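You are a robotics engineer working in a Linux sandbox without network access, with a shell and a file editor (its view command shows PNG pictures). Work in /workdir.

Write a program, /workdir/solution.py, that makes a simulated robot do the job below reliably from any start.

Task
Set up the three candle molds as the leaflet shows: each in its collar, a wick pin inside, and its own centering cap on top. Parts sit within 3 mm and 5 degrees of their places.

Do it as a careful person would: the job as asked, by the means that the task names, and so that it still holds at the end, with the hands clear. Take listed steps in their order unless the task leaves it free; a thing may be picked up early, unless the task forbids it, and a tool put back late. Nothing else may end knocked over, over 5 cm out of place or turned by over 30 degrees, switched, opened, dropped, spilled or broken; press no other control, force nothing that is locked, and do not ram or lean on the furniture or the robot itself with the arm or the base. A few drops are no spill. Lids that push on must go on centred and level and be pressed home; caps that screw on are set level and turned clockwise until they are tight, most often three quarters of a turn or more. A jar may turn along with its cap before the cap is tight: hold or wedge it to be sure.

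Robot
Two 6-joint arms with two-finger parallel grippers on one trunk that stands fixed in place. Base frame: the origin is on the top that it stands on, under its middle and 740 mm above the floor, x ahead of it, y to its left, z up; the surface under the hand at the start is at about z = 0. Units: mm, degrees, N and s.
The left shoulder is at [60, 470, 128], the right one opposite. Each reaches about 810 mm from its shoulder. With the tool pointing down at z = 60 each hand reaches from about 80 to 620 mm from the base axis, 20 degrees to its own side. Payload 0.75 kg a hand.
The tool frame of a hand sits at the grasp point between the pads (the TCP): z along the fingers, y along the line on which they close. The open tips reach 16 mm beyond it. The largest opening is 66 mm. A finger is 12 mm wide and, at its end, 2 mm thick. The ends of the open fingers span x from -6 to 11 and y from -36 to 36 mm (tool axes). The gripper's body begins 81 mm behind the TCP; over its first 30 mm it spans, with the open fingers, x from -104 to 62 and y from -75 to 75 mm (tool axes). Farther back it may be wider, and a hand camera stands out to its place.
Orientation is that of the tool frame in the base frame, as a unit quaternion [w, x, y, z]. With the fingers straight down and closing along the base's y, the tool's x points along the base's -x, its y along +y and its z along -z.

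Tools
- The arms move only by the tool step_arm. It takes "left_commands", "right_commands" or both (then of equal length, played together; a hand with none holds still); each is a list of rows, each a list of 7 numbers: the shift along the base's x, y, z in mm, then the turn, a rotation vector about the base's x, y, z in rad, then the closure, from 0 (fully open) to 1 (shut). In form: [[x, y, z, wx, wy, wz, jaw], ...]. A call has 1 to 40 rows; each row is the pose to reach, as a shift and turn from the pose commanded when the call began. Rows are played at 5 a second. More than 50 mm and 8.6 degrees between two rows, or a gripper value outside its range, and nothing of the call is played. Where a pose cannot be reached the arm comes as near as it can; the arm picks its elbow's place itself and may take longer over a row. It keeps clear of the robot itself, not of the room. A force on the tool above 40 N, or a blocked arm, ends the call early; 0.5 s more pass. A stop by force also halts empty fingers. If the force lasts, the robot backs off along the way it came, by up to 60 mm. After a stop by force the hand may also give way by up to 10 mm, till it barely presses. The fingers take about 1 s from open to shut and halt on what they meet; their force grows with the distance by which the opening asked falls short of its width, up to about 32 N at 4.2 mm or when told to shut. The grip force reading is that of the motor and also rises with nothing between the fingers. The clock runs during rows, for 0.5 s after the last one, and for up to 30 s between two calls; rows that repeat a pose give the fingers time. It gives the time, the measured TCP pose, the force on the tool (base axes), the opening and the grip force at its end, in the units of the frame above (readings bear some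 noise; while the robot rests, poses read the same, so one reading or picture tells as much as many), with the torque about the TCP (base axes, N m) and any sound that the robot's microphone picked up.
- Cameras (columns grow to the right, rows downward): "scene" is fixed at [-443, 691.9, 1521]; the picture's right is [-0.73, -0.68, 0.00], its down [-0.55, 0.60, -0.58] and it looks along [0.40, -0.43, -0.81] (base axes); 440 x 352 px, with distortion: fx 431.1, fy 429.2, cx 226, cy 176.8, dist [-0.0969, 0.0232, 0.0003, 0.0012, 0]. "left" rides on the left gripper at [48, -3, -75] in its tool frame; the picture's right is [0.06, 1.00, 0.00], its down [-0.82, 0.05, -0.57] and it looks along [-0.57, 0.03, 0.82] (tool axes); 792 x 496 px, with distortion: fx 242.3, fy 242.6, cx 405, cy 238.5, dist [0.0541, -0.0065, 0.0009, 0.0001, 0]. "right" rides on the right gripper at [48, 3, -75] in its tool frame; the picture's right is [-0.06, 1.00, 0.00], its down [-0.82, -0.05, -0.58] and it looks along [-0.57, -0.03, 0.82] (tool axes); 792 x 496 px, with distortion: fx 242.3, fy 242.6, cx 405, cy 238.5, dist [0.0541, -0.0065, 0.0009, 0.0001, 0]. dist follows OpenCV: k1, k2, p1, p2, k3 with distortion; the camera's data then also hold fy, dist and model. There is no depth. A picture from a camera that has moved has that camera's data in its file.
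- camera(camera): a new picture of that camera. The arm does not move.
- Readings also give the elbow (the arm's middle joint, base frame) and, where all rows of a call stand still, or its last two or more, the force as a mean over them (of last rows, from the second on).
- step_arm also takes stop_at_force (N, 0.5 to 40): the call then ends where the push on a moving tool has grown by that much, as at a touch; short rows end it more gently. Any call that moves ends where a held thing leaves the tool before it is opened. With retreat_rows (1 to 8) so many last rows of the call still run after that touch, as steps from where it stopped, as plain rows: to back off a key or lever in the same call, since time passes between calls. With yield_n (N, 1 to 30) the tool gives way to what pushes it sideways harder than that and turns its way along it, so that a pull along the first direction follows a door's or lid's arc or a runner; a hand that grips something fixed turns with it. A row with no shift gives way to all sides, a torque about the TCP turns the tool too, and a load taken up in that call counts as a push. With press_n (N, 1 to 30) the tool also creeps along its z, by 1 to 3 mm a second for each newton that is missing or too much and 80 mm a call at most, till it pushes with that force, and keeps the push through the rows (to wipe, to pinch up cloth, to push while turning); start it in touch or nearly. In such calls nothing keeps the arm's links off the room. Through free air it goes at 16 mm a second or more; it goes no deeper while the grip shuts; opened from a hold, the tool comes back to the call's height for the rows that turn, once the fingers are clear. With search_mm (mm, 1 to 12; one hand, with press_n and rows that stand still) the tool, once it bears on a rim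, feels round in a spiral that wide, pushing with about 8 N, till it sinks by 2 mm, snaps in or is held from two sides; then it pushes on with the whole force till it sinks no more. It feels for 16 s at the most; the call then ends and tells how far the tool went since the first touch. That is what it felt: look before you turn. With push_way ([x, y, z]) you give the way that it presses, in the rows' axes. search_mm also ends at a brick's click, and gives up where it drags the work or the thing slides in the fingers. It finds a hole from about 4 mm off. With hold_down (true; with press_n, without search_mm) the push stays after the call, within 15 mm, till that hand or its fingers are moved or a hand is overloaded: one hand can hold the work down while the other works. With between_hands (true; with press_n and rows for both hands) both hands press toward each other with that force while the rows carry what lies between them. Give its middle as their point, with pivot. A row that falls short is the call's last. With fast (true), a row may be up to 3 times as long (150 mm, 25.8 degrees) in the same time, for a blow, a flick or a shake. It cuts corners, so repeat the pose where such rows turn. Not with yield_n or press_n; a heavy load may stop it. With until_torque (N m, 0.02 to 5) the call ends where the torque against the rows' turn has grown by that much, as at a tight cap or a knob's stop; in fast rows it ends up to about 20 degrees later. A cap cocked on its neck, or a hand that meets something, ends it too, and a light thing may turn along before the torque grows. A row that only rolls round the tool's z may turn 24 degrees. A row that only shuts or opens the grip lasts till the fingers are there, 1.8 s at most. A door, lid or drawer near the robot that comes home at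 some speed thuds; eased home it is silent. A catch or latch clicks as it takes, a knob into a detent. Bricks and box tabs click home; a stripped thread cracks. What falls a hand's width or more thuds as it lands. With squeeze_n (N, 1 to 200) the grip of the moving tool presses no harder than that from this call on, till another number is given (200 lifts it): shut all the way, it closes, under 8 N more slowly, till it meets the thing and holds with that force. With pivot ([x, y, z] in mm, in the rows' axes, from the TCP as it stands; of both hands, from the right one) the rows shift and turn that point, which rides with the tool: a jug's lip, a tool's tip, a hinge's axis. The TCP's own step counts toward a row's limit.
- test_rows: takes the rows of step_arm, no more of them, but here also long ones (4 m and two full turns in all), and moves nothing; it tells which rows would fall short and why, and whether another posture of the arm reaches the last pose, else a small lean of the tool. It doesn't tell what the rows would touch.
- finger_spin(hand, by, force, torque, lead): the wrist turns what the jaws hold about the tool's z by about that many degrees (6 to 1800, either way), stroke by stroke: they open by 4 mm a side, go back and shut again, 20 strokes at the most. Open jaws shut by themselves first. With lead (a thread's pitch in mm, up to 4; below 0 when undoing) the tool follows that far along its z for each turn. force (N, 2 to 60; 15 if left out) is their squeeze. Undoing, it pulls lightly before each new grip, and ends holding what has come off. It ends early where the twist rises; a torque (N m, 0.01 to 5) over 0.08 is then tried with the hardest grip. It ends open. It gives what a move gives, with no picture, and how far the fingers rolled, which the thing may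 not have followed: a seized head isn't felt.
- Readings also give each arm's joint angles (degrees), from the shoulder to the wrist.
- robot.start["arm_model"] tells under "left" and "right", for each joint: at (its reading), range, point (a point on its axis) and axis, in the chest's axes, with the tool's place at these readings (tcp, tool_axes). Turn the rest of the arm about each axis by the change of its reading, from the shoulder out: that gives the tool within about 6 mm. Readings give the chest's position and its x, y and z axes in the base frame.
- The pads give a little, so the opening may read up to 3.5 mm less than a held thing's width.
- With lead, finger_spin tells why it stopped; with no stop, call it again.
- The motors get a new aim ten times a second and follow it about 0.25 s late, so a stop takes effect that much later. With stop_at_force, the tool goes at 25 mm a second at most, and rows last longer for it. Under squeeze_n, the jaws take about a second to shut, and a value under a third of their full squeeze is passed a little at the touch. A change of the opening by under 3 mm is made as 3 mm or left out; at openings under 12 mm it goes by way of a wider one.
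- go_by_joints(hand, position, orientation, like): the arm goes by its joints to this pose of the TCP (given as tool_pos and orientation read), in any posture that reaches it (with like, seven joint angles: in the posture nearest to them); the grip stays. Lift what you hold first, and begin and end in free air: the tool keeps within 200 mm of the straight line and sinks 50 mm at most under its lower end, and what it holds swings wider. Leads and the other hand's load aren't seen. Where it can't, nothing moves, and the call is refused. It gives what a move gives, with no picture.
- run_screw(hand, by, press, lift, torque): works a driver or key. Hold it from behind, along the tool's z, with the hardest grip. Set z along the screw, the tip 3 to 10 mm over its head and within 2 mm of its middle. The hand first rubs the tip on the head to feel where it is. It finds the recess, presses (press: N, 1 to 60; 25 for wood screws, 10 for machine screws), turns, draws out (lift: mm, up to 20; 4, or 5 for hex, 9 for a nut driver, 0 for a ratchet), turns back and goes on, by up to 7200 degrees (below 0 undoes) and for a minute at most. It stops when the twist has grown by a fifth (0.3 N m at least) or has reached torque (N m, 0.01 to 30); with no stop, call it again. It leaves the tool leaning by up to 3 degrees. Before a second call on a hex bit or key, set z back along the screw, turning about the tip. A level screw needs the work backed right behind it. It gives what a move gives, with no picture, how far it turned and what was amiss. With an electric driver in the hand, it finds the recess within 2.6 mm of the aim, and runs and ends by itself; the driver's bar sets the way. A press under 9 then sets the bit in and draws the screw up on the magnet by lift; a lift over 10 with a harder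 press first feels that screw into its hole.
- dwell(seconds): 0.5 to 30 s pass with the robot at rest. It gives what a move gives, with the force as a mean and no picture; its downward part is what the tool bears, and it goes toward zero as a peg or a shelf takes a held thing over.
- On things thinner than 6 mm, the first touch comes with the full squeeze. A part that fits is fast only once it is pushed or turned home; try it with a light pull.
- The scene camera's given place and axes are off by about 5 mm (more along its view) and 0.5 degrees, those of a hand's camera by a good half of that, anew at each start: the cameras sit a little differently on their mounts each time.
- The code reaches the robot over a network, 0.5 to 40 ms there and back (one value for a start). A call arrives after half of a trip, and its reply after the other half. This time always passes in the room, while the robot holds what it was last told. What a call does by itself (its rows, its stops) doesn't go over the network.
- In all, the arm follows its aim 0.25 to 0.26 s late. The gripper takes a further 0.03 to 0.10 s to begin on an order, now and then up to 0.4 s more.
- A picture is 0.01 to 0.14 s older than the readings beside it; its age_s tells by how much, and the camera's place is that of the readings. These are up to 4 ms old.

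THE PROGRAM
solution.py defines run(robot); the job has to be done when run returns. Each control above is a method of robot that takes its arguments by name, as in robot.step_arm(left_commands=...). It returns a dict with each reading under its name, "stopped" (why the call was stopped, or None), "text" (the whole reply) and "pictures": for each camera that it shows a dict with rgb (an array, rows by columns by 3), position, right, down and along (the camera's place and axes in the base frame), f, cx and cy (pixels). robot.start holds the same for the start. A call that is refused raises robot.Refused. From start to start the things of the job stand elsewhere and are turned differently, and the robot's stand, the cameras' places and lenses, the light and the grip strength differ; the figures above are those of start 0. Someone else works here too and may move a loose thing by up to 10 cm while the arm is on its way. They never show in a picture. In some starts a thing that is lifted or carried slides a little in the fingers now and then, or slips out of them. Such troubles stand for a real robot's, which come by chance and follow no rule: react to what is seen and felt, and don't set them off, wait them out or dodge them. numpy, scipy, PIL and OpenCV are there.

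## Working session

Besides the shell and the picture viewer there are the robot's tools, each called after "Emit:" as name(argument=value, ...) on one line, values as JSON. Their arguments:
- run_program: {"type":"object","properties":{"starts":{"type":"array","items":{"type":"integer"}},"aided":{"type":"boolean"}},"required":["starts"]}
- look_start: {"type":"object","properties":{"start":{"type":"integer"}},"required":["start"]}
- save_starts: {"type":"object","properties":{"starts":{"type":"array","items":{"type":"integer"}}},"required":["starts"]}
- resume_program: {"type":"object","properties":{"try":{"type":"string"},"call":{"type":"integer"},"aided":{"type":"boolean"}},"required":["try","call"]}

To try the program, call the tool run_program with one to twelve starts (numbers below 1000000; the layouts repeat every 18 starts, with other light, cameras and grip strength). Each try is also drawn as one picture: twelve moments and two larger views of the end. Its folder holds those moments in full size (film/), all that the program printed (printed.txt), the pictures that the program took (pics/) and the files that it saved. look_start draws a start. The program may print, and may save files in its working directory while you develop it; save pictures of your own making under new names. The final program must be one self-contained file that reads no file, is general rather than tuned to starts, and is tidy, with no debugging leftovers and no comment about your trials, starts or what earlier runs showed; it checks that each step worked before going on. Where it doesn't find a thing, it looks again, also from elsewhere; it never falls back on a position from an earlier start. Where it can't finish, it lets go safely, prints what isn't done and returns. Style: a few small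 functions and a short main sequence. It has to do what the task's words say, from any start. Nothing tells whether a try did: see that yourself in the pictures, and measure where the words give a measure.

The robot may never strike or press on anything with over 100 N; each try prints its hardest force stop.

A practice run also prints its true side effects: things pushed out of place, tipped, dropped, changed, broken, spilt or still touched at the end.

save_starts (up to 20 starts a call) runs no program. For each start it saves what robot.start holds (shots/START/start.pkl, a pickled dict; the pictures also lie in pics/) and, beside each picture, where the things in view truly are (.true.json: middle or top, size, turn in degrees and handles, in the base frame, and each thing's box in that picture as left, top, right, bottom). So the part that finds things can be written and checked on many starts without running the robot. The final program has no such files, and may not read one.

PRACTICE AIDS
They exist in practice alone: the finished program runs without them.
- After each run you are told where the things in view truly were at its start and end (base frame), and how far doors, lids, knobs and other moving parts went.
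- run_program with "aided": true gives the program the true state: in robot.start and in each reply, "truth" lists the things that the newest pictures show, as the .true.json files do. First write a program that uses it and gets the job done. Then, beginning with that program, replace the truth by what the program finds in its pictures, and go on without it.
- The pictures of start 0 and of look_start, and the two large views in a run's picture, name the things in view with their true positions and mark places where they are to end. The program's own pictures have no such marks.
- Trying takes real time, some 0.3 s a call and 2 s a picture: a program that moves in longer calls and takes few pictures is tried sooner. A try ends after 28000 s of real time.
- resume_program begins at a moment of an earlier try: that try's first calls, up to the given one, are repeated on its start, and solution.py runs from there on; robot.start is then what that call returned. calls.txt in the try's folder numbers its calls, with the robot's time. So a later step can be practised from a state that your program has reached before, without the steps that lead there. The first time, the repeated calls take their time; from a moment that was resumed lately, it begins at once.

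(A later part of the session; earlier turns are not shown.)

View /workdir/tmp/a.png

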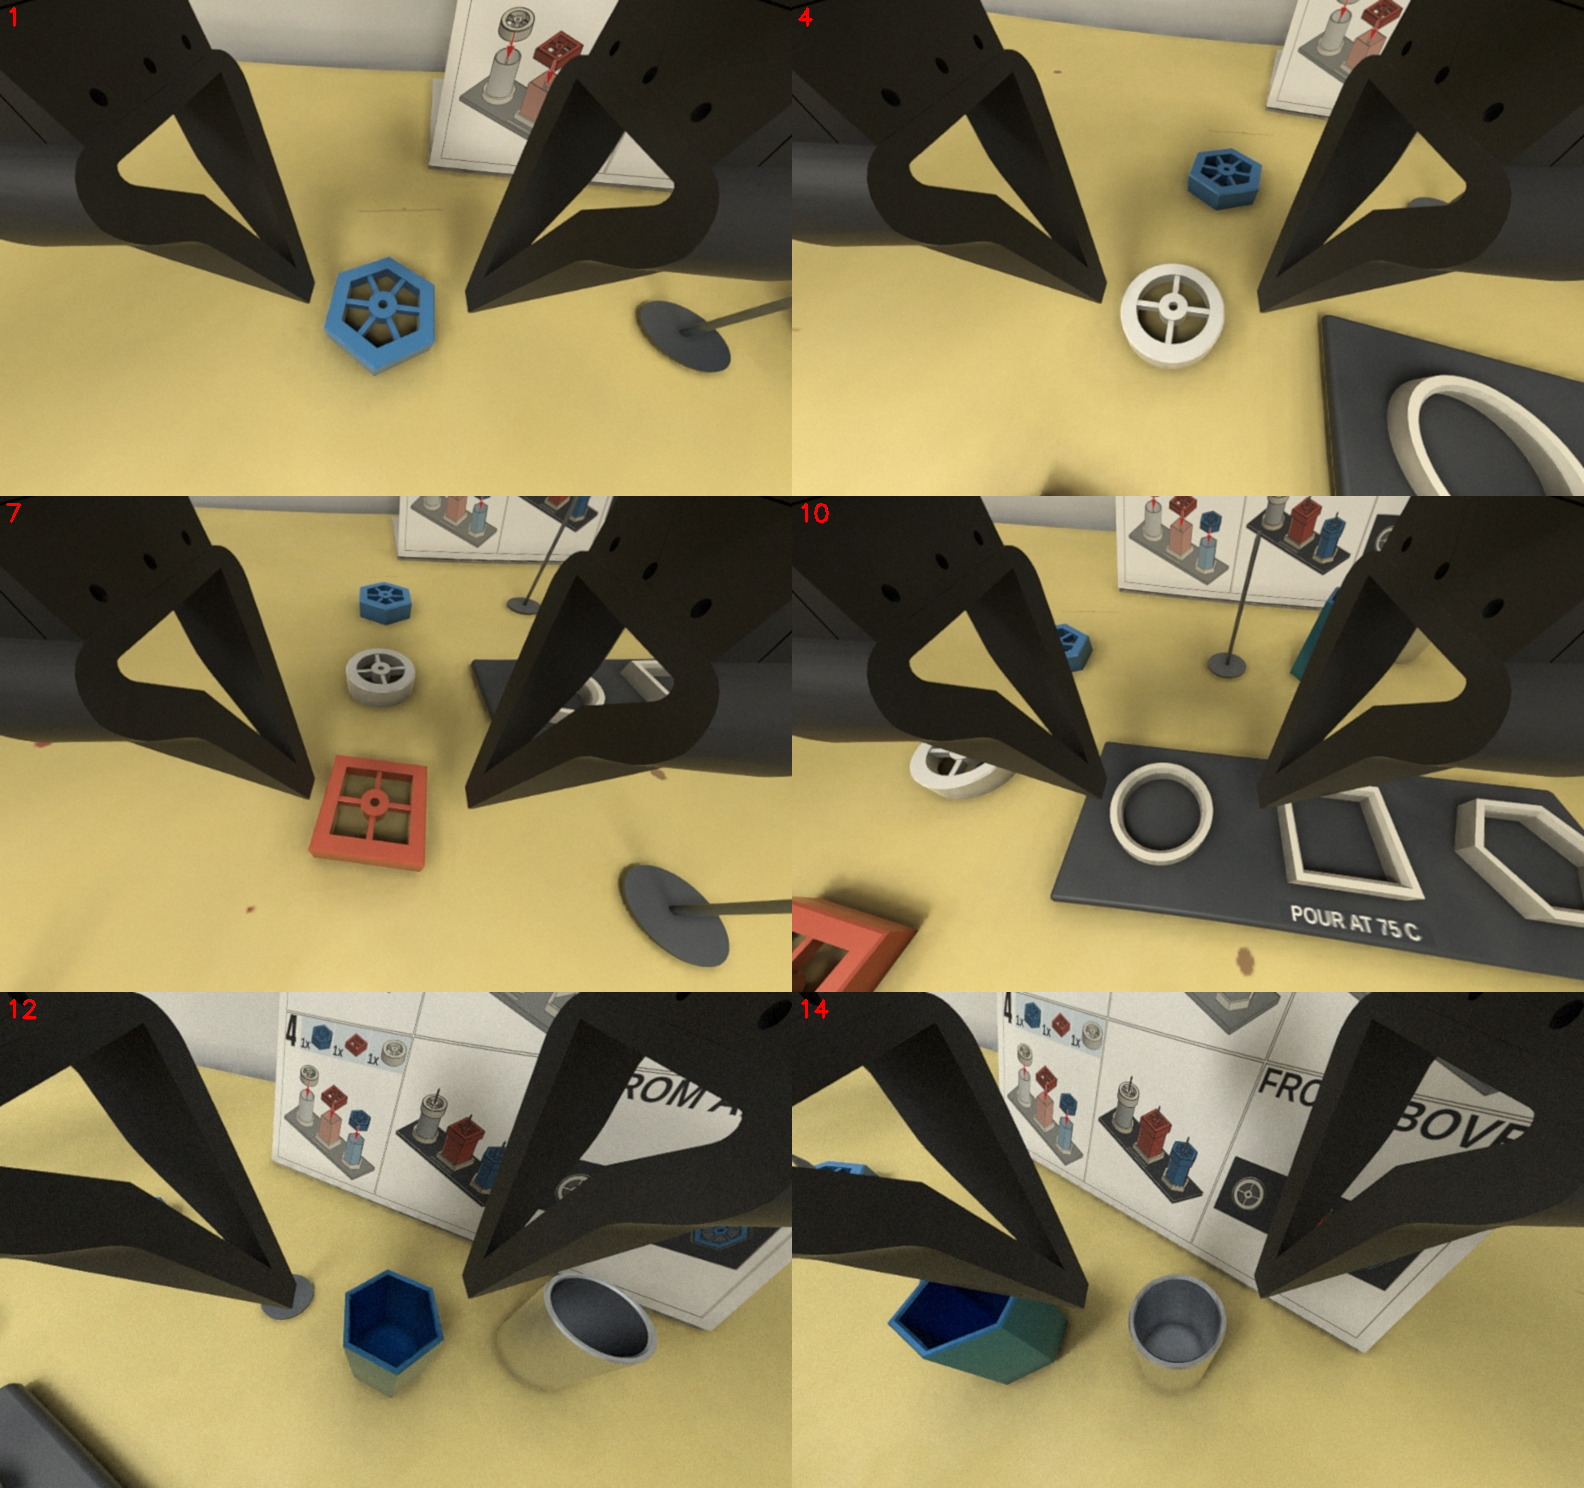

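View /workdir/tmp/b.png

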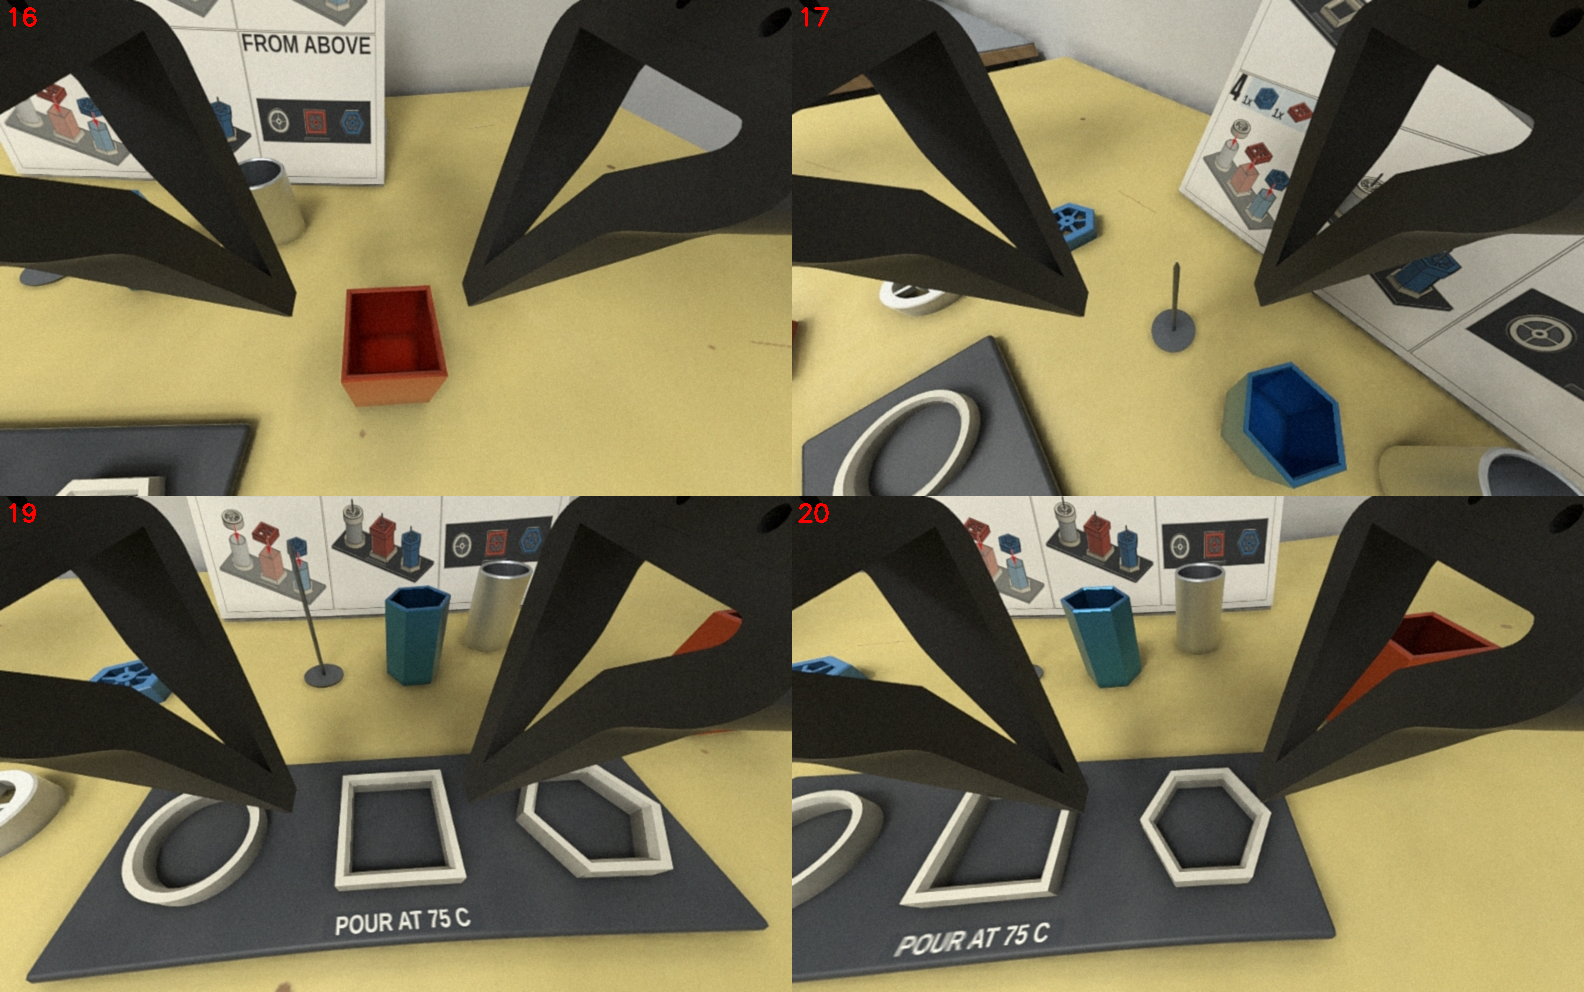

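```bash
cd /workdir; python3 -c "
import pickle, numpy as np, cv2
log=pickle.load(open('runs/004_start1/log.pkl','rb'))
def crop(i,x,y,r=80,k=3.2):
    im=log[i]['pic']['rgb'][::-1,::-1,::-1]
    return cv2.resize(im[y-r:y+r,x-r:x+r],(512,512),interpolation=cv2.INTER_CUBIC)
cv2.imwrite('tmp/a.png',np.vstack([np.hstack([crop(1,382,315),crop(4,380,315),crop(7,372,315)]),np.hstack([crop(17,382,305,55),crop(14,385,335),crop(20,415,330)])]))
"
```

```text
(no output)
```

View /workdir/tmp/a.png

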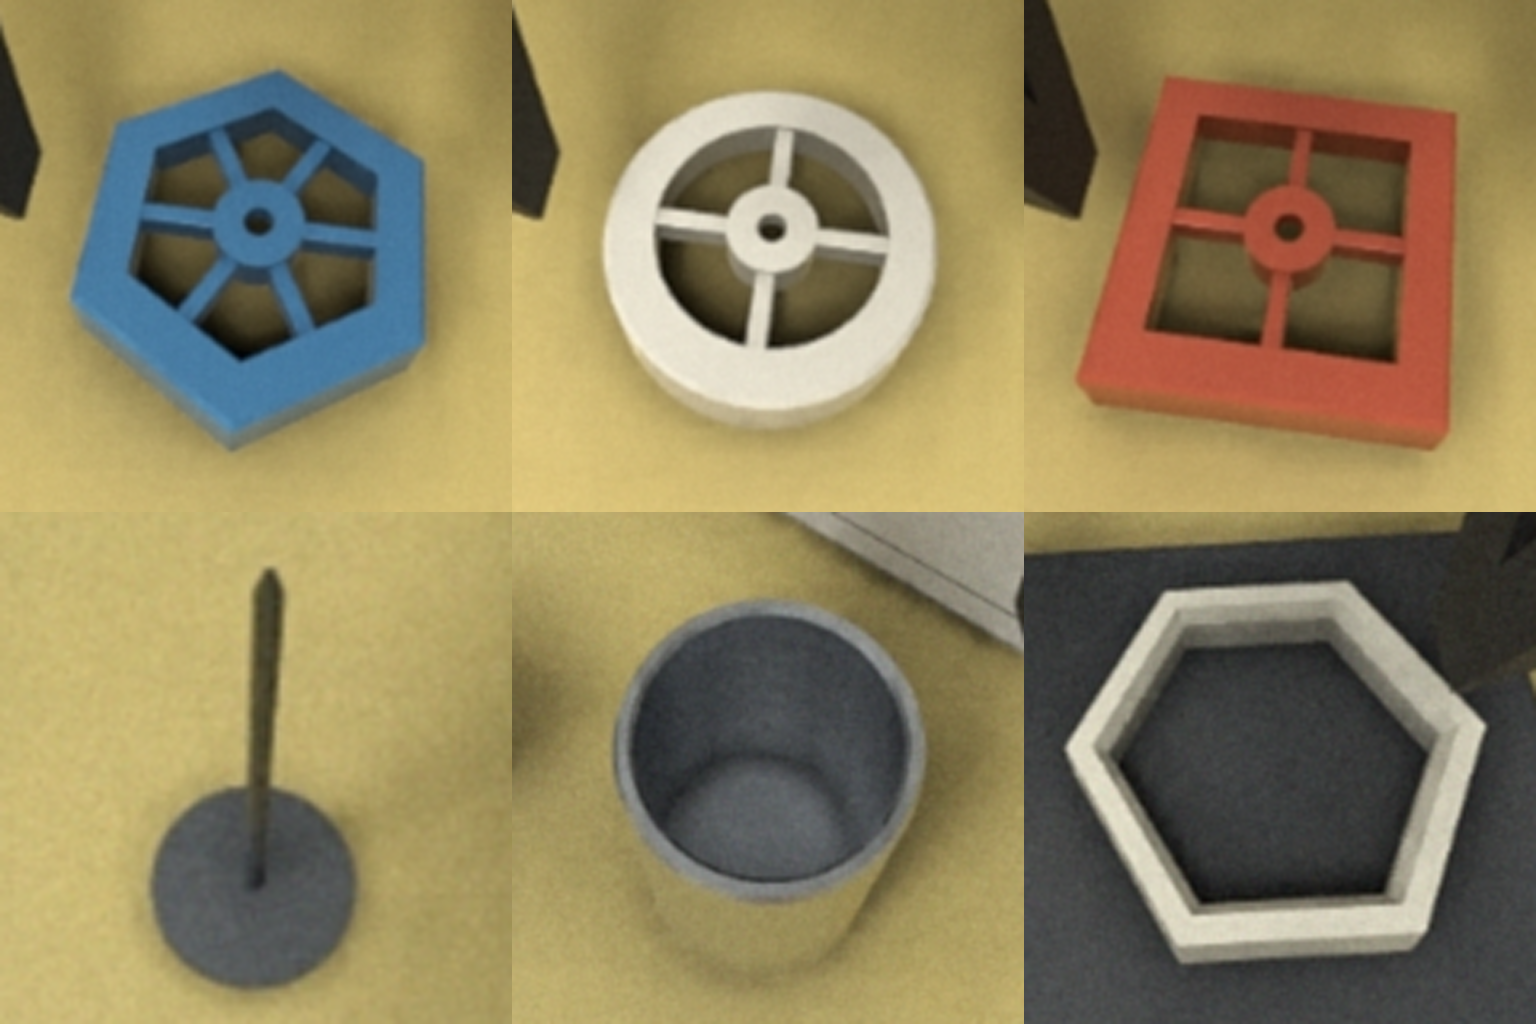

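```bash
cd /workdir; cat > vis0.py <<'EOF'
import numpy as np, cv2
from scipy.spatial.transform import Rotation as Rot
from scipy.ndimage import gaussian_filter1d
SIDES={'round':32,'square':4,'hexagon':6}
D=dict(pl_x=150,pl_y=50,pl_z=8,pitch=90,col_o=58,col_i=51,col_z=21,col_b=47,m_o=46,m_i=41,m_z=66,m_b=46,m_z0=0,
       c_o=55,c_i=38,c_z=16,c_b=55,hub=15,hole=4.6,spoke=3,foot=38,foot_z=2,rod=3.5,rod_z=96,tip=1.2,tip_z=101)
def pose(p=(0,0,0),yaw=0,R=None):
    T=np.eye(4); T[:3,:3]=Rot.from_euler('z',yaw,degrees=True).as_matrix() if R is None else R; T[:3,3]=p; return T
def twist(d): return pose(d[:3],R=Rot.from_rotvec(np.radians(d[3:])).as_matrix())
def apply(T,P): return P@T[:3,:3].T+T[:3,3]
inv=np.linalg.inv
def ring(n,w,z,c=(0,0)):
    a=(np.arange(n)+(0.5 if n==4 else 0))*2*np.pi/n; r=w/2/(np.cos(np.pi/n) if n<8 else 1)
    return np.c_[c[0]+r*np.cos(a),c[1]+r*np.sin(a),np.full(n,float(z))]
def loop(V): return np.stack([V,np.roll(V,-1,0)],1)
def facing(V,eye):
    t=np.roll(V,-1,0)-V
    return t[:,1]*(eye[0]-V[:,0])-t[:,0]*(eye[1]-V[:,1])>0
def walls(lo,hi,eye):
    f=facing(lo,eye); g=np.roll(f,1)
    up=(f|g) if len(lo)<8 else (f^g)
    return loop(lo)[f],np.stack([lo,hi],1)[up]
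def edges(kind,shape,eye,D=D,vis=None):
    """list of (group, segments)"""
    d=type('d',(),D); n=SIDES.get(shape); out=[]
    if kind=='mold':
        top=ring(n,d.m_o,d.m_z); b,v=walls(ring(n,d.m_b,d.m_z0),top,eye)
        out=[('m_o',loop(top)),('m_i',loop(ring(n,d.m_i,d.m_z))),('m_b',b),('m_v',v)]
    if kind=='cap':
        top=ring(n,d.c_o,d.c_z); b,v=walls(ring(n,d.c_b,0),top,eye)
        out=[('c_o',loop(top)),('c_i',loop(ring(n,d.c_i,d.c_z))),('c_b',b),('c_v',v),('hub',loop(ring(16,d.hub,d.c_z))),('hole',loop(ring(8,d.hole,d.c_z)))]
        for a in (np.arange(6)*60+30 if n==6 else np.arange(4)*90):
            T=pose(yaw=a)
            out.append(('spoke',apply(T,np.array([[[8.5,s*d.spoke/2,d.c_z],[18,s*d.spoke/2,d.c_z]] for s in(-1,1)]))))
    if kind=='pin':
        a=np.arctan2(eye[1],eye[0]); u=np.array([-np.sin(a),np.cos(a),0]); z=np.array([0,0,1.])
        top=ring(32,d.foot,d.foot_z); f=facing(top,eye)
        out=[('foot',loop(top)[~f]),('footb',loop(ring(32,d.foot,0))[f]),('rod',np.array([[s*u*d.rod/2+z*6,s*u*d.rod/2+z*d.rod_z] for s in(-1,1)])),
             ('tip',np.array([[s*u*d.rod/2+z*d.rod_z,s*u*d.tip/2+z*d.tip_z] for s in(-1,1)]))]
    if kind=='plate':
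        top=np.array([[1,1,1],[-1,1,1],[-1,-1,1],[1,-1,1.]])*[d.pl_x,d.pl_y,d.pl_z]
        f=facing(top,eye)
        out=[('pl',loop(top)[~f]),('plb',loop(top*[1,1,0])[f])]
        for s,x in (('round',-d.pitch),('square',0),('hexagon',d.pitch)):
            n=SIDES[s]; top=ring(n,d.col_o,d.col_z,(x,0)); b,v=walls(ring(n,d.col_o,d.pl_z,(x,0)),top,eye)
            low=ring(n,d.col_b,d.pl_z,(x,0)); f=facing(low,eye)
            out+=[('col_o',loop(top)),('col_i',loop(ring(n,d.col_i,d.col_z,(x,0)))),('col_v',v),('col_ob',b),('col_b',loop(low)[~f])]
    return out
def sample(groups,counts=None,gap=1.5):
    P=[];Tn=[];G=[];C=[];k=0
    for g,S in groups:
        for a,b in S:
            L=np.linalg.norm(b-a); m=max(1,int(round(L/(gap*(3 if g.startswith('pl') else 1))))) if counts is None else counts[k]; k+=1; C.append(m)
            t=(np.arange(m)+.5)/m
            P.append(a+t[:,None]*(b-a)); Tn.append(np.tile((b-a)/L,(m,1))); G+=[g]*m
    return np.vstack(P),np.vstack(Tn),np.array(G),C
class View:
    def __init__(s,pic):
        s.pic=pic; s.rgb=pic['rgb']; R=np.array([pic['right'],pic['down'],pic['along']]).T
        s.T=pose(pic['position'],R=Rot.from_matrix(R).as_matrix())
        im=cv2.GaussianBlur(s.rgb.astype(np.float32),(0,0),0.8)
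        s.gx=cv2.Sobel(im,-1,1,0,scale=1/8); s.gy=cv2.Sobel(im,-1,0,1,scale=1/8)
        s.mask=np.ones(im.shape[:2],np.float32)
    def project(s,X):
        p=s.pic; z=np.maximum(X[...,2],1e-3); x=X[...,0]/z; y=X[...,1]/z; r=np.minimum(x*x+y*y,5); k1,k2,p1,p2,_=p['dist']
        f=1+k1*r+k2*r*r
        return np.stack([p['f']*(x*f+2*p1*x*y+p2*(r+2*x*x))+p['cx'],p['fy']*(y*f+p1*(r+2*y*y)+2*p2*x*y)+p['cy']],-1)
def look(img,uv):
    uv=np.clip(uv,-1e4,1e4).astype(np.float32)
    return cv2.remap(img,uv[...,0],uv[...,1],cv2.INTER_LINEAR)
def linearise(v,T,P,Tn,pivot):
    uv=v.project(apply(T,P)); t=v.project(apply(T,P+.1*Tn))-uv; L=np.linalg.norm(t,axis=1); t/=L[:,None]+1e-9
    n=np.c_[-t[:,1],t[:,0]]
    J=np.stack([((v.project(apply(T@pose(pivot)@twist(e*.01)@pose(-pivot),P))-uv)*n).sum(1)/.01 for e in np.eye(6)],1)
    return uv,n,J,L*10
def profiles(v,uv,n,s):
    q=uv[:,None]+s[None,:,None]*n[:,None]
    gx=look(v.gx,q); gy=look(v.gy,q)
    a=np.linalg.norm(gx*n[:,0,None,None]+gy*n[:,1,None,None],axis=2); b=np.linalg.norm(gy*n[:,0,None,None]-gx*n[:,1,None,None],axis=2)
    return np.maximum(a-b,0)*look(v.mask,q)
def search(v,T,kind,shape,sig,reach=24,rng=np.random.default_rng(0),D=D):
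    pivot=np.array([0,0,{'mold':66,'cap':16,'pin':0,'plate':21}[kind]],float)
    P,Tn,G,_=sample(edges(kind,shape,inv(T)[:3,3],D),gap=2.5)
    uv,n,J,L=linearise(v,T,P,Tn,pivot); ok=look(v.mask,uv[None])[0]>.9; uv,n,J=uv[ok],n[ok],J[ok]
    s=np.arange(-reach,reach+.1,.5); r=profiles(v,uv,n,s); r=r/(r+8)
    mu=np.zeros(6); C=np.diag(np.square(sig))
    for it in range(12):
        spread=np.median(np.sqrt(((J@C)*J).sum(1)))
        rs=gaussian_filter1d(r,max(spread*.5,.5),axis=1,mode='constant'); rs[:,[0,-1]]=0
        X=rng.multivariate_normal(mu,C,1500)
        idx=np.clip(np.rint((X@J.T+reach)*2).astype(int),0,len(s)-1)
        sc=rs[np.arange(len(J)),idx].sum(1)-0.5*((X/sig)**2).sum(1)
        E=X[np.argsort(-sc)[:60]]; mu=E.mean(0); C=.75*np.cov(E.T)+.25*C
    return T@pose(pivot)@twist(mu)@pose(-pivot)
def match(v,uv,n,reach):
    s=np.arange(-reach,reach+.1,.25); r=profiles(v,uv,n,s)
    k=np.argmax(r,1); ok=(k>0)&(k<len(s)-1); k=np.clip(k,1,len(s)-2); i=np.arange(len(k))
    a,b,c=r[i,k-1],r[i,k],r[i,k+1]
    return s[k]+.25*np.clip(.5*(a-c)/np.minimum(a-2*b+c,-1e-6),-1,1), ok*b**2/(b**2+16)*(look(v.mask,uv[None])[0]>.9)
def refine(v,T,kind,shape,D=D):
    pivot=np.zeros(3)
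    for reach in (3,2,2,1.5,1.5):
        P,Tn,G,_=sample(edges(kind,shape,inv(T)[:3,3],D))
        uv,n,J,L=linearise(v,T,P,Tn,pivot); e,w=match(v,uv,n,reach); d=np.zeros(6)
        for _ in range(4):
            W=w/(1+((e-J@d)/.6)**2)
            d=np.linalg.solve((J.T*W)@J+.05*np.eye(6),(J.T*W)@e)
        T=T@twist(d)
    return T,W.mean()
def draw(v,items,k=1):
    im=cv2.resize(v.rgb[:,:,::-1],None,fx=k,fy=k,interpolation=cv2.INTER_CUBIC)
    for T,kind,shape,D_ in items:
        P=sample(edges(kind,shape,inv(T)[:3,3],D_))[0]
        for u in (v.project(apply(T,P))+.5)*k-.5:
            if abs(u).max()<1e4: cv2.circle(im,tuple(np.rint(u*16).astype(int)),10,(255,0,255),-1,cv2.LINE_AA,4)
    return im
EOF
cat > cal1.py <<'EOF'
from vis0 import *
import pickle,time
log=pickle.load(open('runs/004_start1/log.pkl','rb'))
truth={'hexcap':('cap','hexagon',(424,162),-9),'roundcap':('cap','round',(301,190),-90),'squarecap':('cap','square',(190,214),-108),'plate':('plate',None,(240,-35),-99),
'hexmold':('mold','hexagon',(397,-91),144),'roundmold':('mold','round',(433,-184),-48),'squaremold':('mold','square',(286,-274),-5),'pin':('pin',None,(410,-3),0)}
res=[];ims=[]
for i,e in enumerate(log):
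    v=View(e['pic']); kind,shape,xy,yaw=truth[e['tag']]
    dark=(cv2.GaussianBlur(v.rgb,(0,0),2).astype(int)[...,2]<42)&(v.rgb[...,0]<70)
    dark=cv2.morphologyEx(dark.astype(np.uint8),cv2.MORPH_OPEN,np.ones((15,15)))
    v.mask=1-cv2.dilate(dark,np.ones((13,13))).astype(np.float32)
    W=pose((*xy,0),yaw); T0=inv(v.T)@W; t=time.time(); best=None
    for tr in range(4):
        T=search(v,T0,kind,shape,np.array([8,8,6,2,2,3.]),reach=40); T=search(v,T,kind,shape,np.array([2,2,3,2,2,2.]),reach=12)
        T,q=refine(v,T,kind,shape)
        if best is None or q>best[1]: best=T,q
    T,q=best
    C=W@inv(T); dR=Rot.from_matrix(C[:3,:3]@v.T[:3,:3].T).as_rotvec(degrees=True)
    print(i,e['tag'],round(q,2),np.round(C[:3,3]-v.T[:3,3],1),np.round(dR,1),round(time.time()-t,1))
    res.append((T,kind,shape))
    im=draw(v,[(T,kind,shape,D)],2); c=v.project(apply(T,np.array([0,0,30.]))).astype(int)*2
    im=cv2.copyMakeBorder(im,200,200,200,200,0)[c[1]+50:c[1]+350,c[0]+50:c[0]+350]; ims.append(im)
pickle.dump(res,open('tmp/cal1.pkl','wb'))
ims+=[ims[0]*0]*(25-len(ims))
cv2.imwrite('tmp/a.png',np.vstack([np.hstack(ims[i*5:i*5+5]) for i in range(5)]))
EOF
python3 cal1.py
```

```text
0 hexcap 0.63 [16.5  2.2 10.1] [-2.7  7.1  2.2] 0.4
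1 hexcap 0.68 [-1.  -0.8  6.4] [-1.8  1.5  2.7] 0.4
2 hexcap 0.67 [-2.2 -0.4  5.4] [-1.3  0.9  2.8] 0.4
3 roundcap 0.69 [ 1.4 -0.   7.3] [-2.5  2.7  2.9] 0.3
4 roundcap 0.7 [-0.8 -0.6  6.8] [-2.3  2.1  3.4] 0.3
5 roundcap 0.67 [-4.2 -2.6  5.3] [-1.1  1.1  3.6] 0.3
6 squarecap 0.68 [-2.  -4.2  5.9] [-0.9  2.5  3.2] 0.4
7 squarecap 0.65 [-3.1 -2.8  6.1] [-1.3  2.   3.6] 0.4
8 squarecap 0.42 [-4.4 -0.9  5. ] [-1.3  2.   3.5] 0.4
9 plate 0.3 [ -2.3 -17.3   1.2] [1.5 2.3 2.9] 1.3
10 plate 0.23 [ -5.7 -14.5   3.2] [1.2 0.9 3.5] 1.0
11 hexmold 0.66 [21.7  8.   1.8] [-1.5  4.8 -0. ] 0.3
12 hexmold 0.65 [-2.2  6.3 -6.4] [-0.7 -3.6 -0.4] 0.6
13 roundmold 0.51 [13.9 16.2 -1.3] [-5.2  2.5 -0.8] 0.3
14 roundmold 0.53 [ 4.8  2.4 -4.3] [-0.9 -1.3  4.2] 0.4
15 squaremold 0.78 [ 1.1  2.7 -5.7] [-1.3 -3.4 -0.3] 0.4
16 squaremold 0.76 [ 0.7  2.2 -5.7] [-1.  -3.2  0.2] 0.3
17 pin 0.74 [ -0.4   7.8 -11.7] [-0.5 -3.3  0.6] 0.3
18 plate 0.38 [-3.5  4.7 -8.9] [ 0.3 -3.6 -0.7] 1.2
19 plate 0.34 [-2.7  4.4 -8.7] [ 0.3 -3.  -0.2] 0.9
20 plate 0.23 [ 4.1 26.8 -9.4] [-5.3 -1.1 -0.7] 0.9
21 plate 0.35 [ 0.  18.8 -4.1] [-1.9 -2.9  0.1] 1.1
```

View /workdir/tmp/a.png

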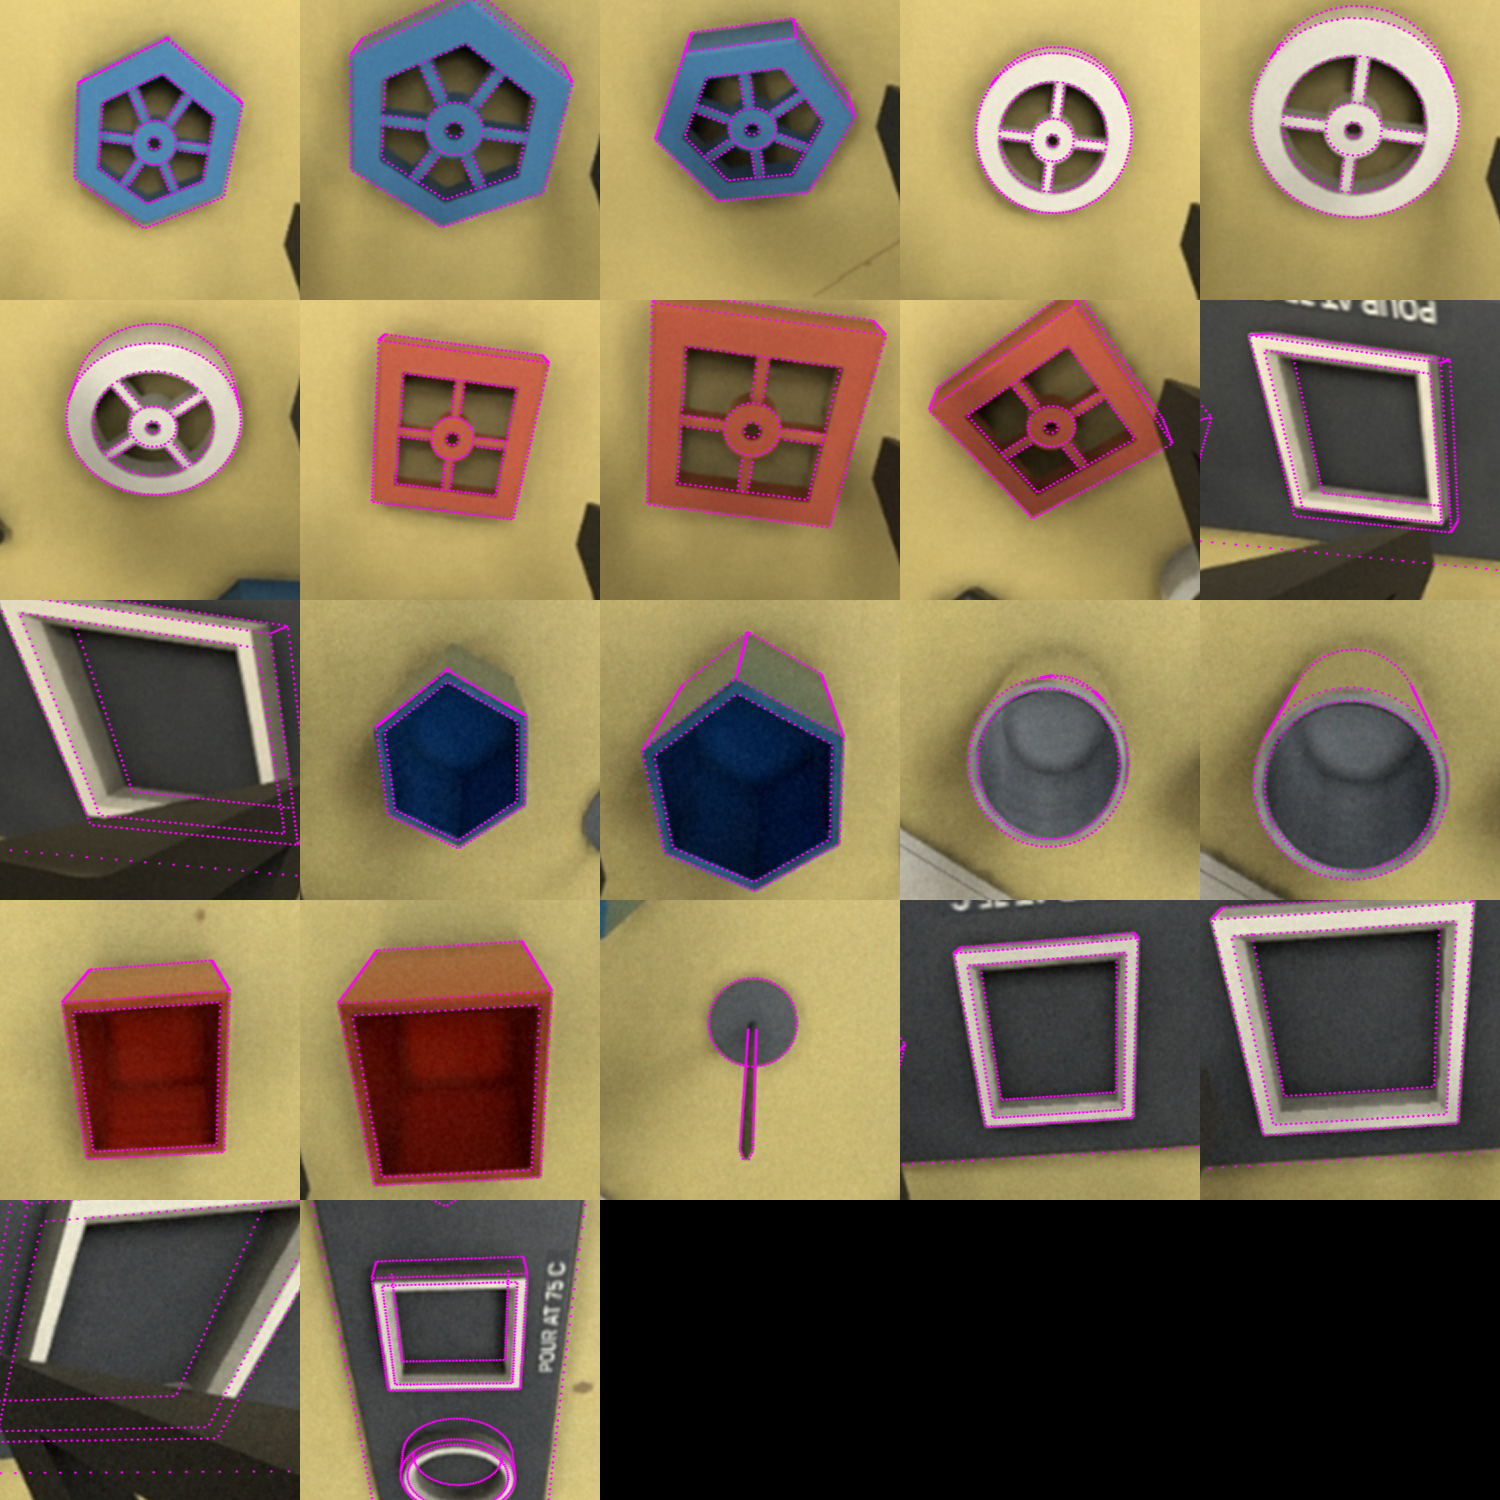

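```bash
cd /workdir; cat > cal2.py <<'EOF'
from vis0 import *
import pickle,time
log=pickle.load(open('runs/004_start1/log.pkl','rb'))
def view(e):
    v=View(e['pic'])
    dark=(cv2.GaussianBlur(v.rgb,(0,0),2).astype(int)[...,2]<42)&(v.rgb[...,0]<70)&(v.rgb[...,1]>v.rgb[...,0]*.6)
    dark=cv2.morphologyEx(dark.astype(np.uint8),cv2.MORPH_OPEN,np.ones((15,15)))
    v.mask=1-cv2.dilate(dark,np.ones((13,13))).astype(np.float32); return v
if __name__=='__main__':
  W=pose((240,-35,0),-99)
  for pitch in (92,95,98,100):
    for plz in (8,10):
        d=dict(D,pitch=pitch,pl_z=plz); out=[]
        for i in (9,18,19,21):
            v=view(log[i]); dR,dp=(([-1.3,1.5,3.3],[-2,-1,6]) if i<11 else ([-.3,-3.3,0],[-2,4,-8]))
            C=pose(v.T[:3,3]+dp,R=Rot.from_rotvec(dR,degrees=True).as_matrix()@v.T[:3,:3]); T0=inv(C)@W
            out.append(round(max(refine(v,search(v,T0,'plate',None,np.array([5,5,4,1,1,1.]),D=d),'plate',None,D=d)[1] for _ in range(2)),2))
        print(pitch,plz,out)
EOF
python3 cal2.py
```

```text
92 8 [np.float64(0.33), np.float64(0.38), np.float64(0.35), np.float64(0.4)]
92 10 [np.float64(0.31), np.float64(0.33), np.float64(0.35), np.float64(0.38)]
95 8 [np.float64(0.39), np.float64(0.4), np.float64(0.37), np.float64(0.4)]
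95 10 [np.float64(0.37), np.float64(0.4), np.float64(0.36), np.float64(0.4)]
98 8 [np.float64(0.37), np.float64(0.4), np.float64(0.33), np.float64(0.53)]
98 10 [np.float64(0.43), np.float64(0.46), np.float64(0.42), np.float64(0.49)]
100 8 [np.float64(0.54), np.float64(0.56), np.float64(0.49), np.float64(0.6)]
100 10 [np.float64(0.6), np.float64(0.6), np.float64(0.56), np.float64(0.58)]
```

```bash
cd /workdir; cat > cal3.py <<'EOF'
from cal2 import *
res=pickle.load(open('tmp/cal1.pkl','rb'))
truth={'hexcap':((424,162),-9),'roundcap':((301,190),-90),'squarecap':((190,214),-108),'plate':((240,-35),-99),
'hexmold':((397,-91),144),'roundmold':((433,-184),-48),'squaremold':((286,-274),-5),'pin':((410,-3),0)}
d=dict(D,pitch=100,pl_z=10)
V=[view(e) for e in log]; items=[]
for i,(T,kind,shape) in enumerate(res):
    v=V[i]; xy,yaw=truth[log[i]['tag']]; W=pose((*xy,0),yaw)
    dR,dp=(([-1.3,1.5,3.3],[-2,-1,6]) if i<11 else ([-.5,-3.3,0],[-1,4,-7]))
    C=pose(v.T[:3,3]+dp,R=Rot.from_rotvec(dR,degrees=True).as_matrix()@v.T[:3,:3]); T0=inv(C)@W
    T,q=max((refine(v,search(v,T0,kind,shape,np.array([4,4,3,.6,.6,1.]),D=d),kind,shape,D=d) for _ in range(4)),key=lambda a:a[1])
    items.append([v,T,kind,shape,W,i])
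def bundle(items,free,d):
  for reach in (3,3,2,2,1.5,1.5):
    rows=[];K=len(free)
    for k,(v,T,kind,shape,W,i) in enumerate(items):
        eye=inv(T)[:3,3]; P,Tn,G,C=sample(edges(kind,shape,eye,d)); uv,n,J,L=linearise(v,T,P,Tn,np.zeros(3)); e,w=match(v,uv,n,reach)
        A=np.zeros((len(P),K+6*len(items))); A[:,K+6*k:K+6*k+6]=J
        for j,f in enumerate(free):
            P2=sample(edges(kind,shape,eye,dict(d,**{f:d[f]+1e-4})),C)[0]; A[:,j]=((v.project(apply(T,P2))-uv)*n).sum(1)/1e-4
        rows.append((A,e,w,G))
    A,e,w,G=[np.concatenate(x) for x in zip(*rows)]; x=np.zeros(A.shape[1])
    for _ in range(5):
        Wt=w/(1+((e-A@x)/.6)**2); H=(A.T*Wt)@A+.05*np.eye(len(x)); x=np.linalg.solve(H,(A.T*Wt)@e)
    for j,f in enumerate(free): d[f]+=x[j]
    for k,it in enumerate(items): it[1]=it[1]@twist(x[K+6*k:K+6*k+6])
  S=np.sqrt(np.diag(inv(H)))
  print({f:(round(float(d[f]),2),round(float(S[j]),2)) for j,f in enumerate(free)})
  print({str(g):(round(float(Wt[G==g].mean()),2),round(float(np.sqrt((Wt*e*e)[G==g].sum()/Wt[G==g].sum())),2)) for g in np.unique(G)})
bundle([t for t in items if t[2]=='plate'],['pl_x','pl_y','pl_z','col_o','col_i','col_b','col_z'],d)
bundle([t for t in items if t[2]=='mold'],['m_i','m_b'],d)
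for s in SIDES: bundle([t for t in items if t[2]=='cap' and t[3]==s],['c_i','hub','hole','spoke','c_b'],dict(d))
bundle([t for t in items if t[2]=='pin'],['rod','tip','rod_z'],d)
for v,T,kind,shape,W,i in items:
    C=W@inv(T); dR=Rot.from_matrix(C[:3,:3]@v.T[:3,:3].T).as_rotvec(degrees=True)
    print(i,log[i]['tag'],np.round(C[:3,3]-v.T[:3,3],1),np.round(dR,1),log[i]['read'][log[i]['hand']+'_joint angles'])
ims=[draw(v,[(T,kind,shape,d)],2)[0:500] for v,T,kind,shape,W,i in items if i in(10,19,20)]
cv2.imwrite('tmp/a.png',np.vstack(ims))
EOF
python3 cal3.py
```

```text
{'pl_x': (148.21, 0.08), 'pl_y': (49.18, 0.04), 'pl_z': (27.25, 1.44), 'col_o': (58.31, 0.03), 'col_i': (50.76, 0.04), 'col_b': (47.14, 0.07), 'col_z': (38.35, 1.44)}
{'col_b': (0.57, 0.28), 'col_i': (0.65, 0.27), 'col_o': (0.71, 0.26), 'col_ob': (0.58, 0.35), 'col_v': (0.55, 0.35), 'pl': (0.47, 0.43), 'plb': (0.82, 0.24)}
{'m_i': (40.86, 0.06), 'm_b': (46.52, 0.24)}
{'m_b': (0.45, 0.3), 'm_i': (0.71, 0.35), 'm_o': (0.76, 0.25), 'm_v': (0.59, 0.24)}
{'c_i': (38.76, 0.11), 'hub': (15.31, 0.18), 'hole': (4.59, 0.32), 'spoke': (3.13, 0.11), 'c_b': (54.32, 0.23)}
{'c_b': (0.51, 0.32), 'c_i': (0.58, 0.46), 'c_o': (0.78, 0.3), 'c_v': (0.89, 0.2), 'hole': (0.75, 0.34), 'hub': (0.56, 0.48), 'spoke': (0.84, 0.26)}
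{'c_i': (38.82, 0.1), 'hub': (15.11, 0.18), 'hole': (4.83, 0.33), 'spoke': (2.87, 0.12), 'c_b': (54.6, 0.2)}
{'c_b': (0.68, 0.21), 'c_i': (0.6, 0.45), 'c_o': (0.62, 0.33), 'c_v': (0.62, 0.26), 'hole': (0.74, 0.34), 'hub': (0.57, 0.44), 'spoke': (0.75, 0.33)}
{'c_i': (38.84, 0.11), 'hub': (15.1, 0.2), 'hole': (4.75, 0.34), 'spoke': (3.12, 0.09), 'c_b': (54.44, 0.21)}
{'c_b': (0.78, 0.26), 'c_i': (0.55, 0.51), 'c_o': (0.74, 0.33), 'c_v': (0.53, 0.34), 'hole': (0.66, 0.42), 'hub': (0.44, 0.53), 'spoke': (0.85, 0.23)}
{'rod': (3.63, 0.16), 'tip': (-0.27, 2.42), 'rod_z': (90.46, 3.51)}
{'foot': (0.87, 0.17), 'footb': (0.9, 0.19), 'rod': (0.69, 0.27), 'tip': (0.46, 0.29)}
0 hexcap [8.6 2.2 9.8] [-2.7  4.6  2.3] [40.4, 25.0, 0.0, 78.4, 0.0, 76.1, 31.6]
1 hexcap [-2.9 -0.5  5.1] [-1.9  0.5  2.7] [40.3, 28.0, 0.0, 83.5, 0.0, 67.9, 31.6]
2 hexcap [-3.5  0.7  3.7] [-1.9  0.3  2.8] [39.7, 22.8, 0.0, 89.4, 0.8, 67.7, -14.6]
3 roundcap [-2.9  0.4  5.7] [-2.6  1.3  2.8] [49.2, 5.5, 0.0, 106.6, 0.0, 66.9, 49.0]
4 roundcap [-3.5 -0.6  4.9] [-2.4  0.7  3.4] [49.2, 10.0, 0.0, 111.6, 0.0, 57.5, 49.0]
5 roundcap [-4.9 -1.9  4.1] [-1.4  0.8  3.6] [49.2, 4.3, 0.0, 116.8, 0.7, 58.3, 4.1]
6 squarecap [-6.1 -2.2  5.1] [-1.6  1.2  3.1] [62.9, -9.6, 0.0, 124.1, 0.0, 64.2, 44.6]
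7 squarecap [-5.1 -3.5  5. ] [-1.   1.   3.6] [63.2, -3.8, 0.0, 129.3, 0.0, 53.1, 45.0]
8 squarecap [-4.9  1.4  2.8] [-2.3  1.6  3.4] [64.4, -9.9, 0.0, 133.2, 1.0, 56.1, 1.1]
9 plate [-3.3  0.2 21.9] [-1.9  1.7  2.3] [64.9, 20.2, 0.0, 81.7, -0.3, 77.3, 55.8]
10 plate [-3.2 -0.6 22.3] [-1.8  1.6  2.8] [65.0, 23.0, 0.0, 88.1, -0.3, 68.0, 55.8]
11 hexmold [-0.9  6.9 -6.4] [-0.8 -3.3 -1. ] [48.2, 30.5, 0.0, 59.7, 0.4, 89.5, 24.5]
12 hexmold [-1.5  6.4 -6.2] [-0.8 -3.3 -0.4] [48.2, 31.6, 0.0, 66.4, 0.4, 81.7, 24.4]
13 roundmold [-0.1 10.3 -6.6] [-1.8 -2.7 -5.7] [37.1, 24.8, 0.0, 72.4, 0.6, 84.7, 7.0]
14 roundmold [-1.  10.6 -6. ] [-1.8 -2.9 -5.5] [37.1, 24.5, 0.0, 78.7, 0.6, 77.0, 6.9]
15 squaremold [ 1.9  2.4 -5.4] [-1.2 -3.1 -0.3] [40.9, -8.7, 0.0, 115.1, 0.1, 74.2, 45.7]
16 squaremold [ 1.4  2.  -5.3] [-0.9 -2.9  0.2] [41.0, -7.2, 0.0, 121.1, 0.1, 65.2, 45.7]
17 pin [ -5.6   3.6 -15.4] [ 0.8 -4.9  0.4] [53.3, 44.2, 0.0, 37.9, 0.7, 97.9, 8.5]
18 plate [-5.5  5.5  7.6] [ 0.  -4.2 -0.7] [67.6, 24.5, 0.0, 73.2, -0.5, 83.8, 76.4]
19 plate [-3.7  4.5  8.2] [ 0.2 -3.5 -0.2] [67.7, 25.6, 0.0, 83.3, -0.5, 70.4, 76.5]
20 plate [-2.9  3.9  8.9] [ 0.2 -3.5  0.2] [64.7, 10.5, 0.0, 107.3, -0.5, 61.4, 73.6]
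21 plate [-2.   9.  10.7] [ 0.4 -3.5 -0.1] [63.9, 8.3, 0.0, 103.2, 0.9, 68.3, -17.3]
```

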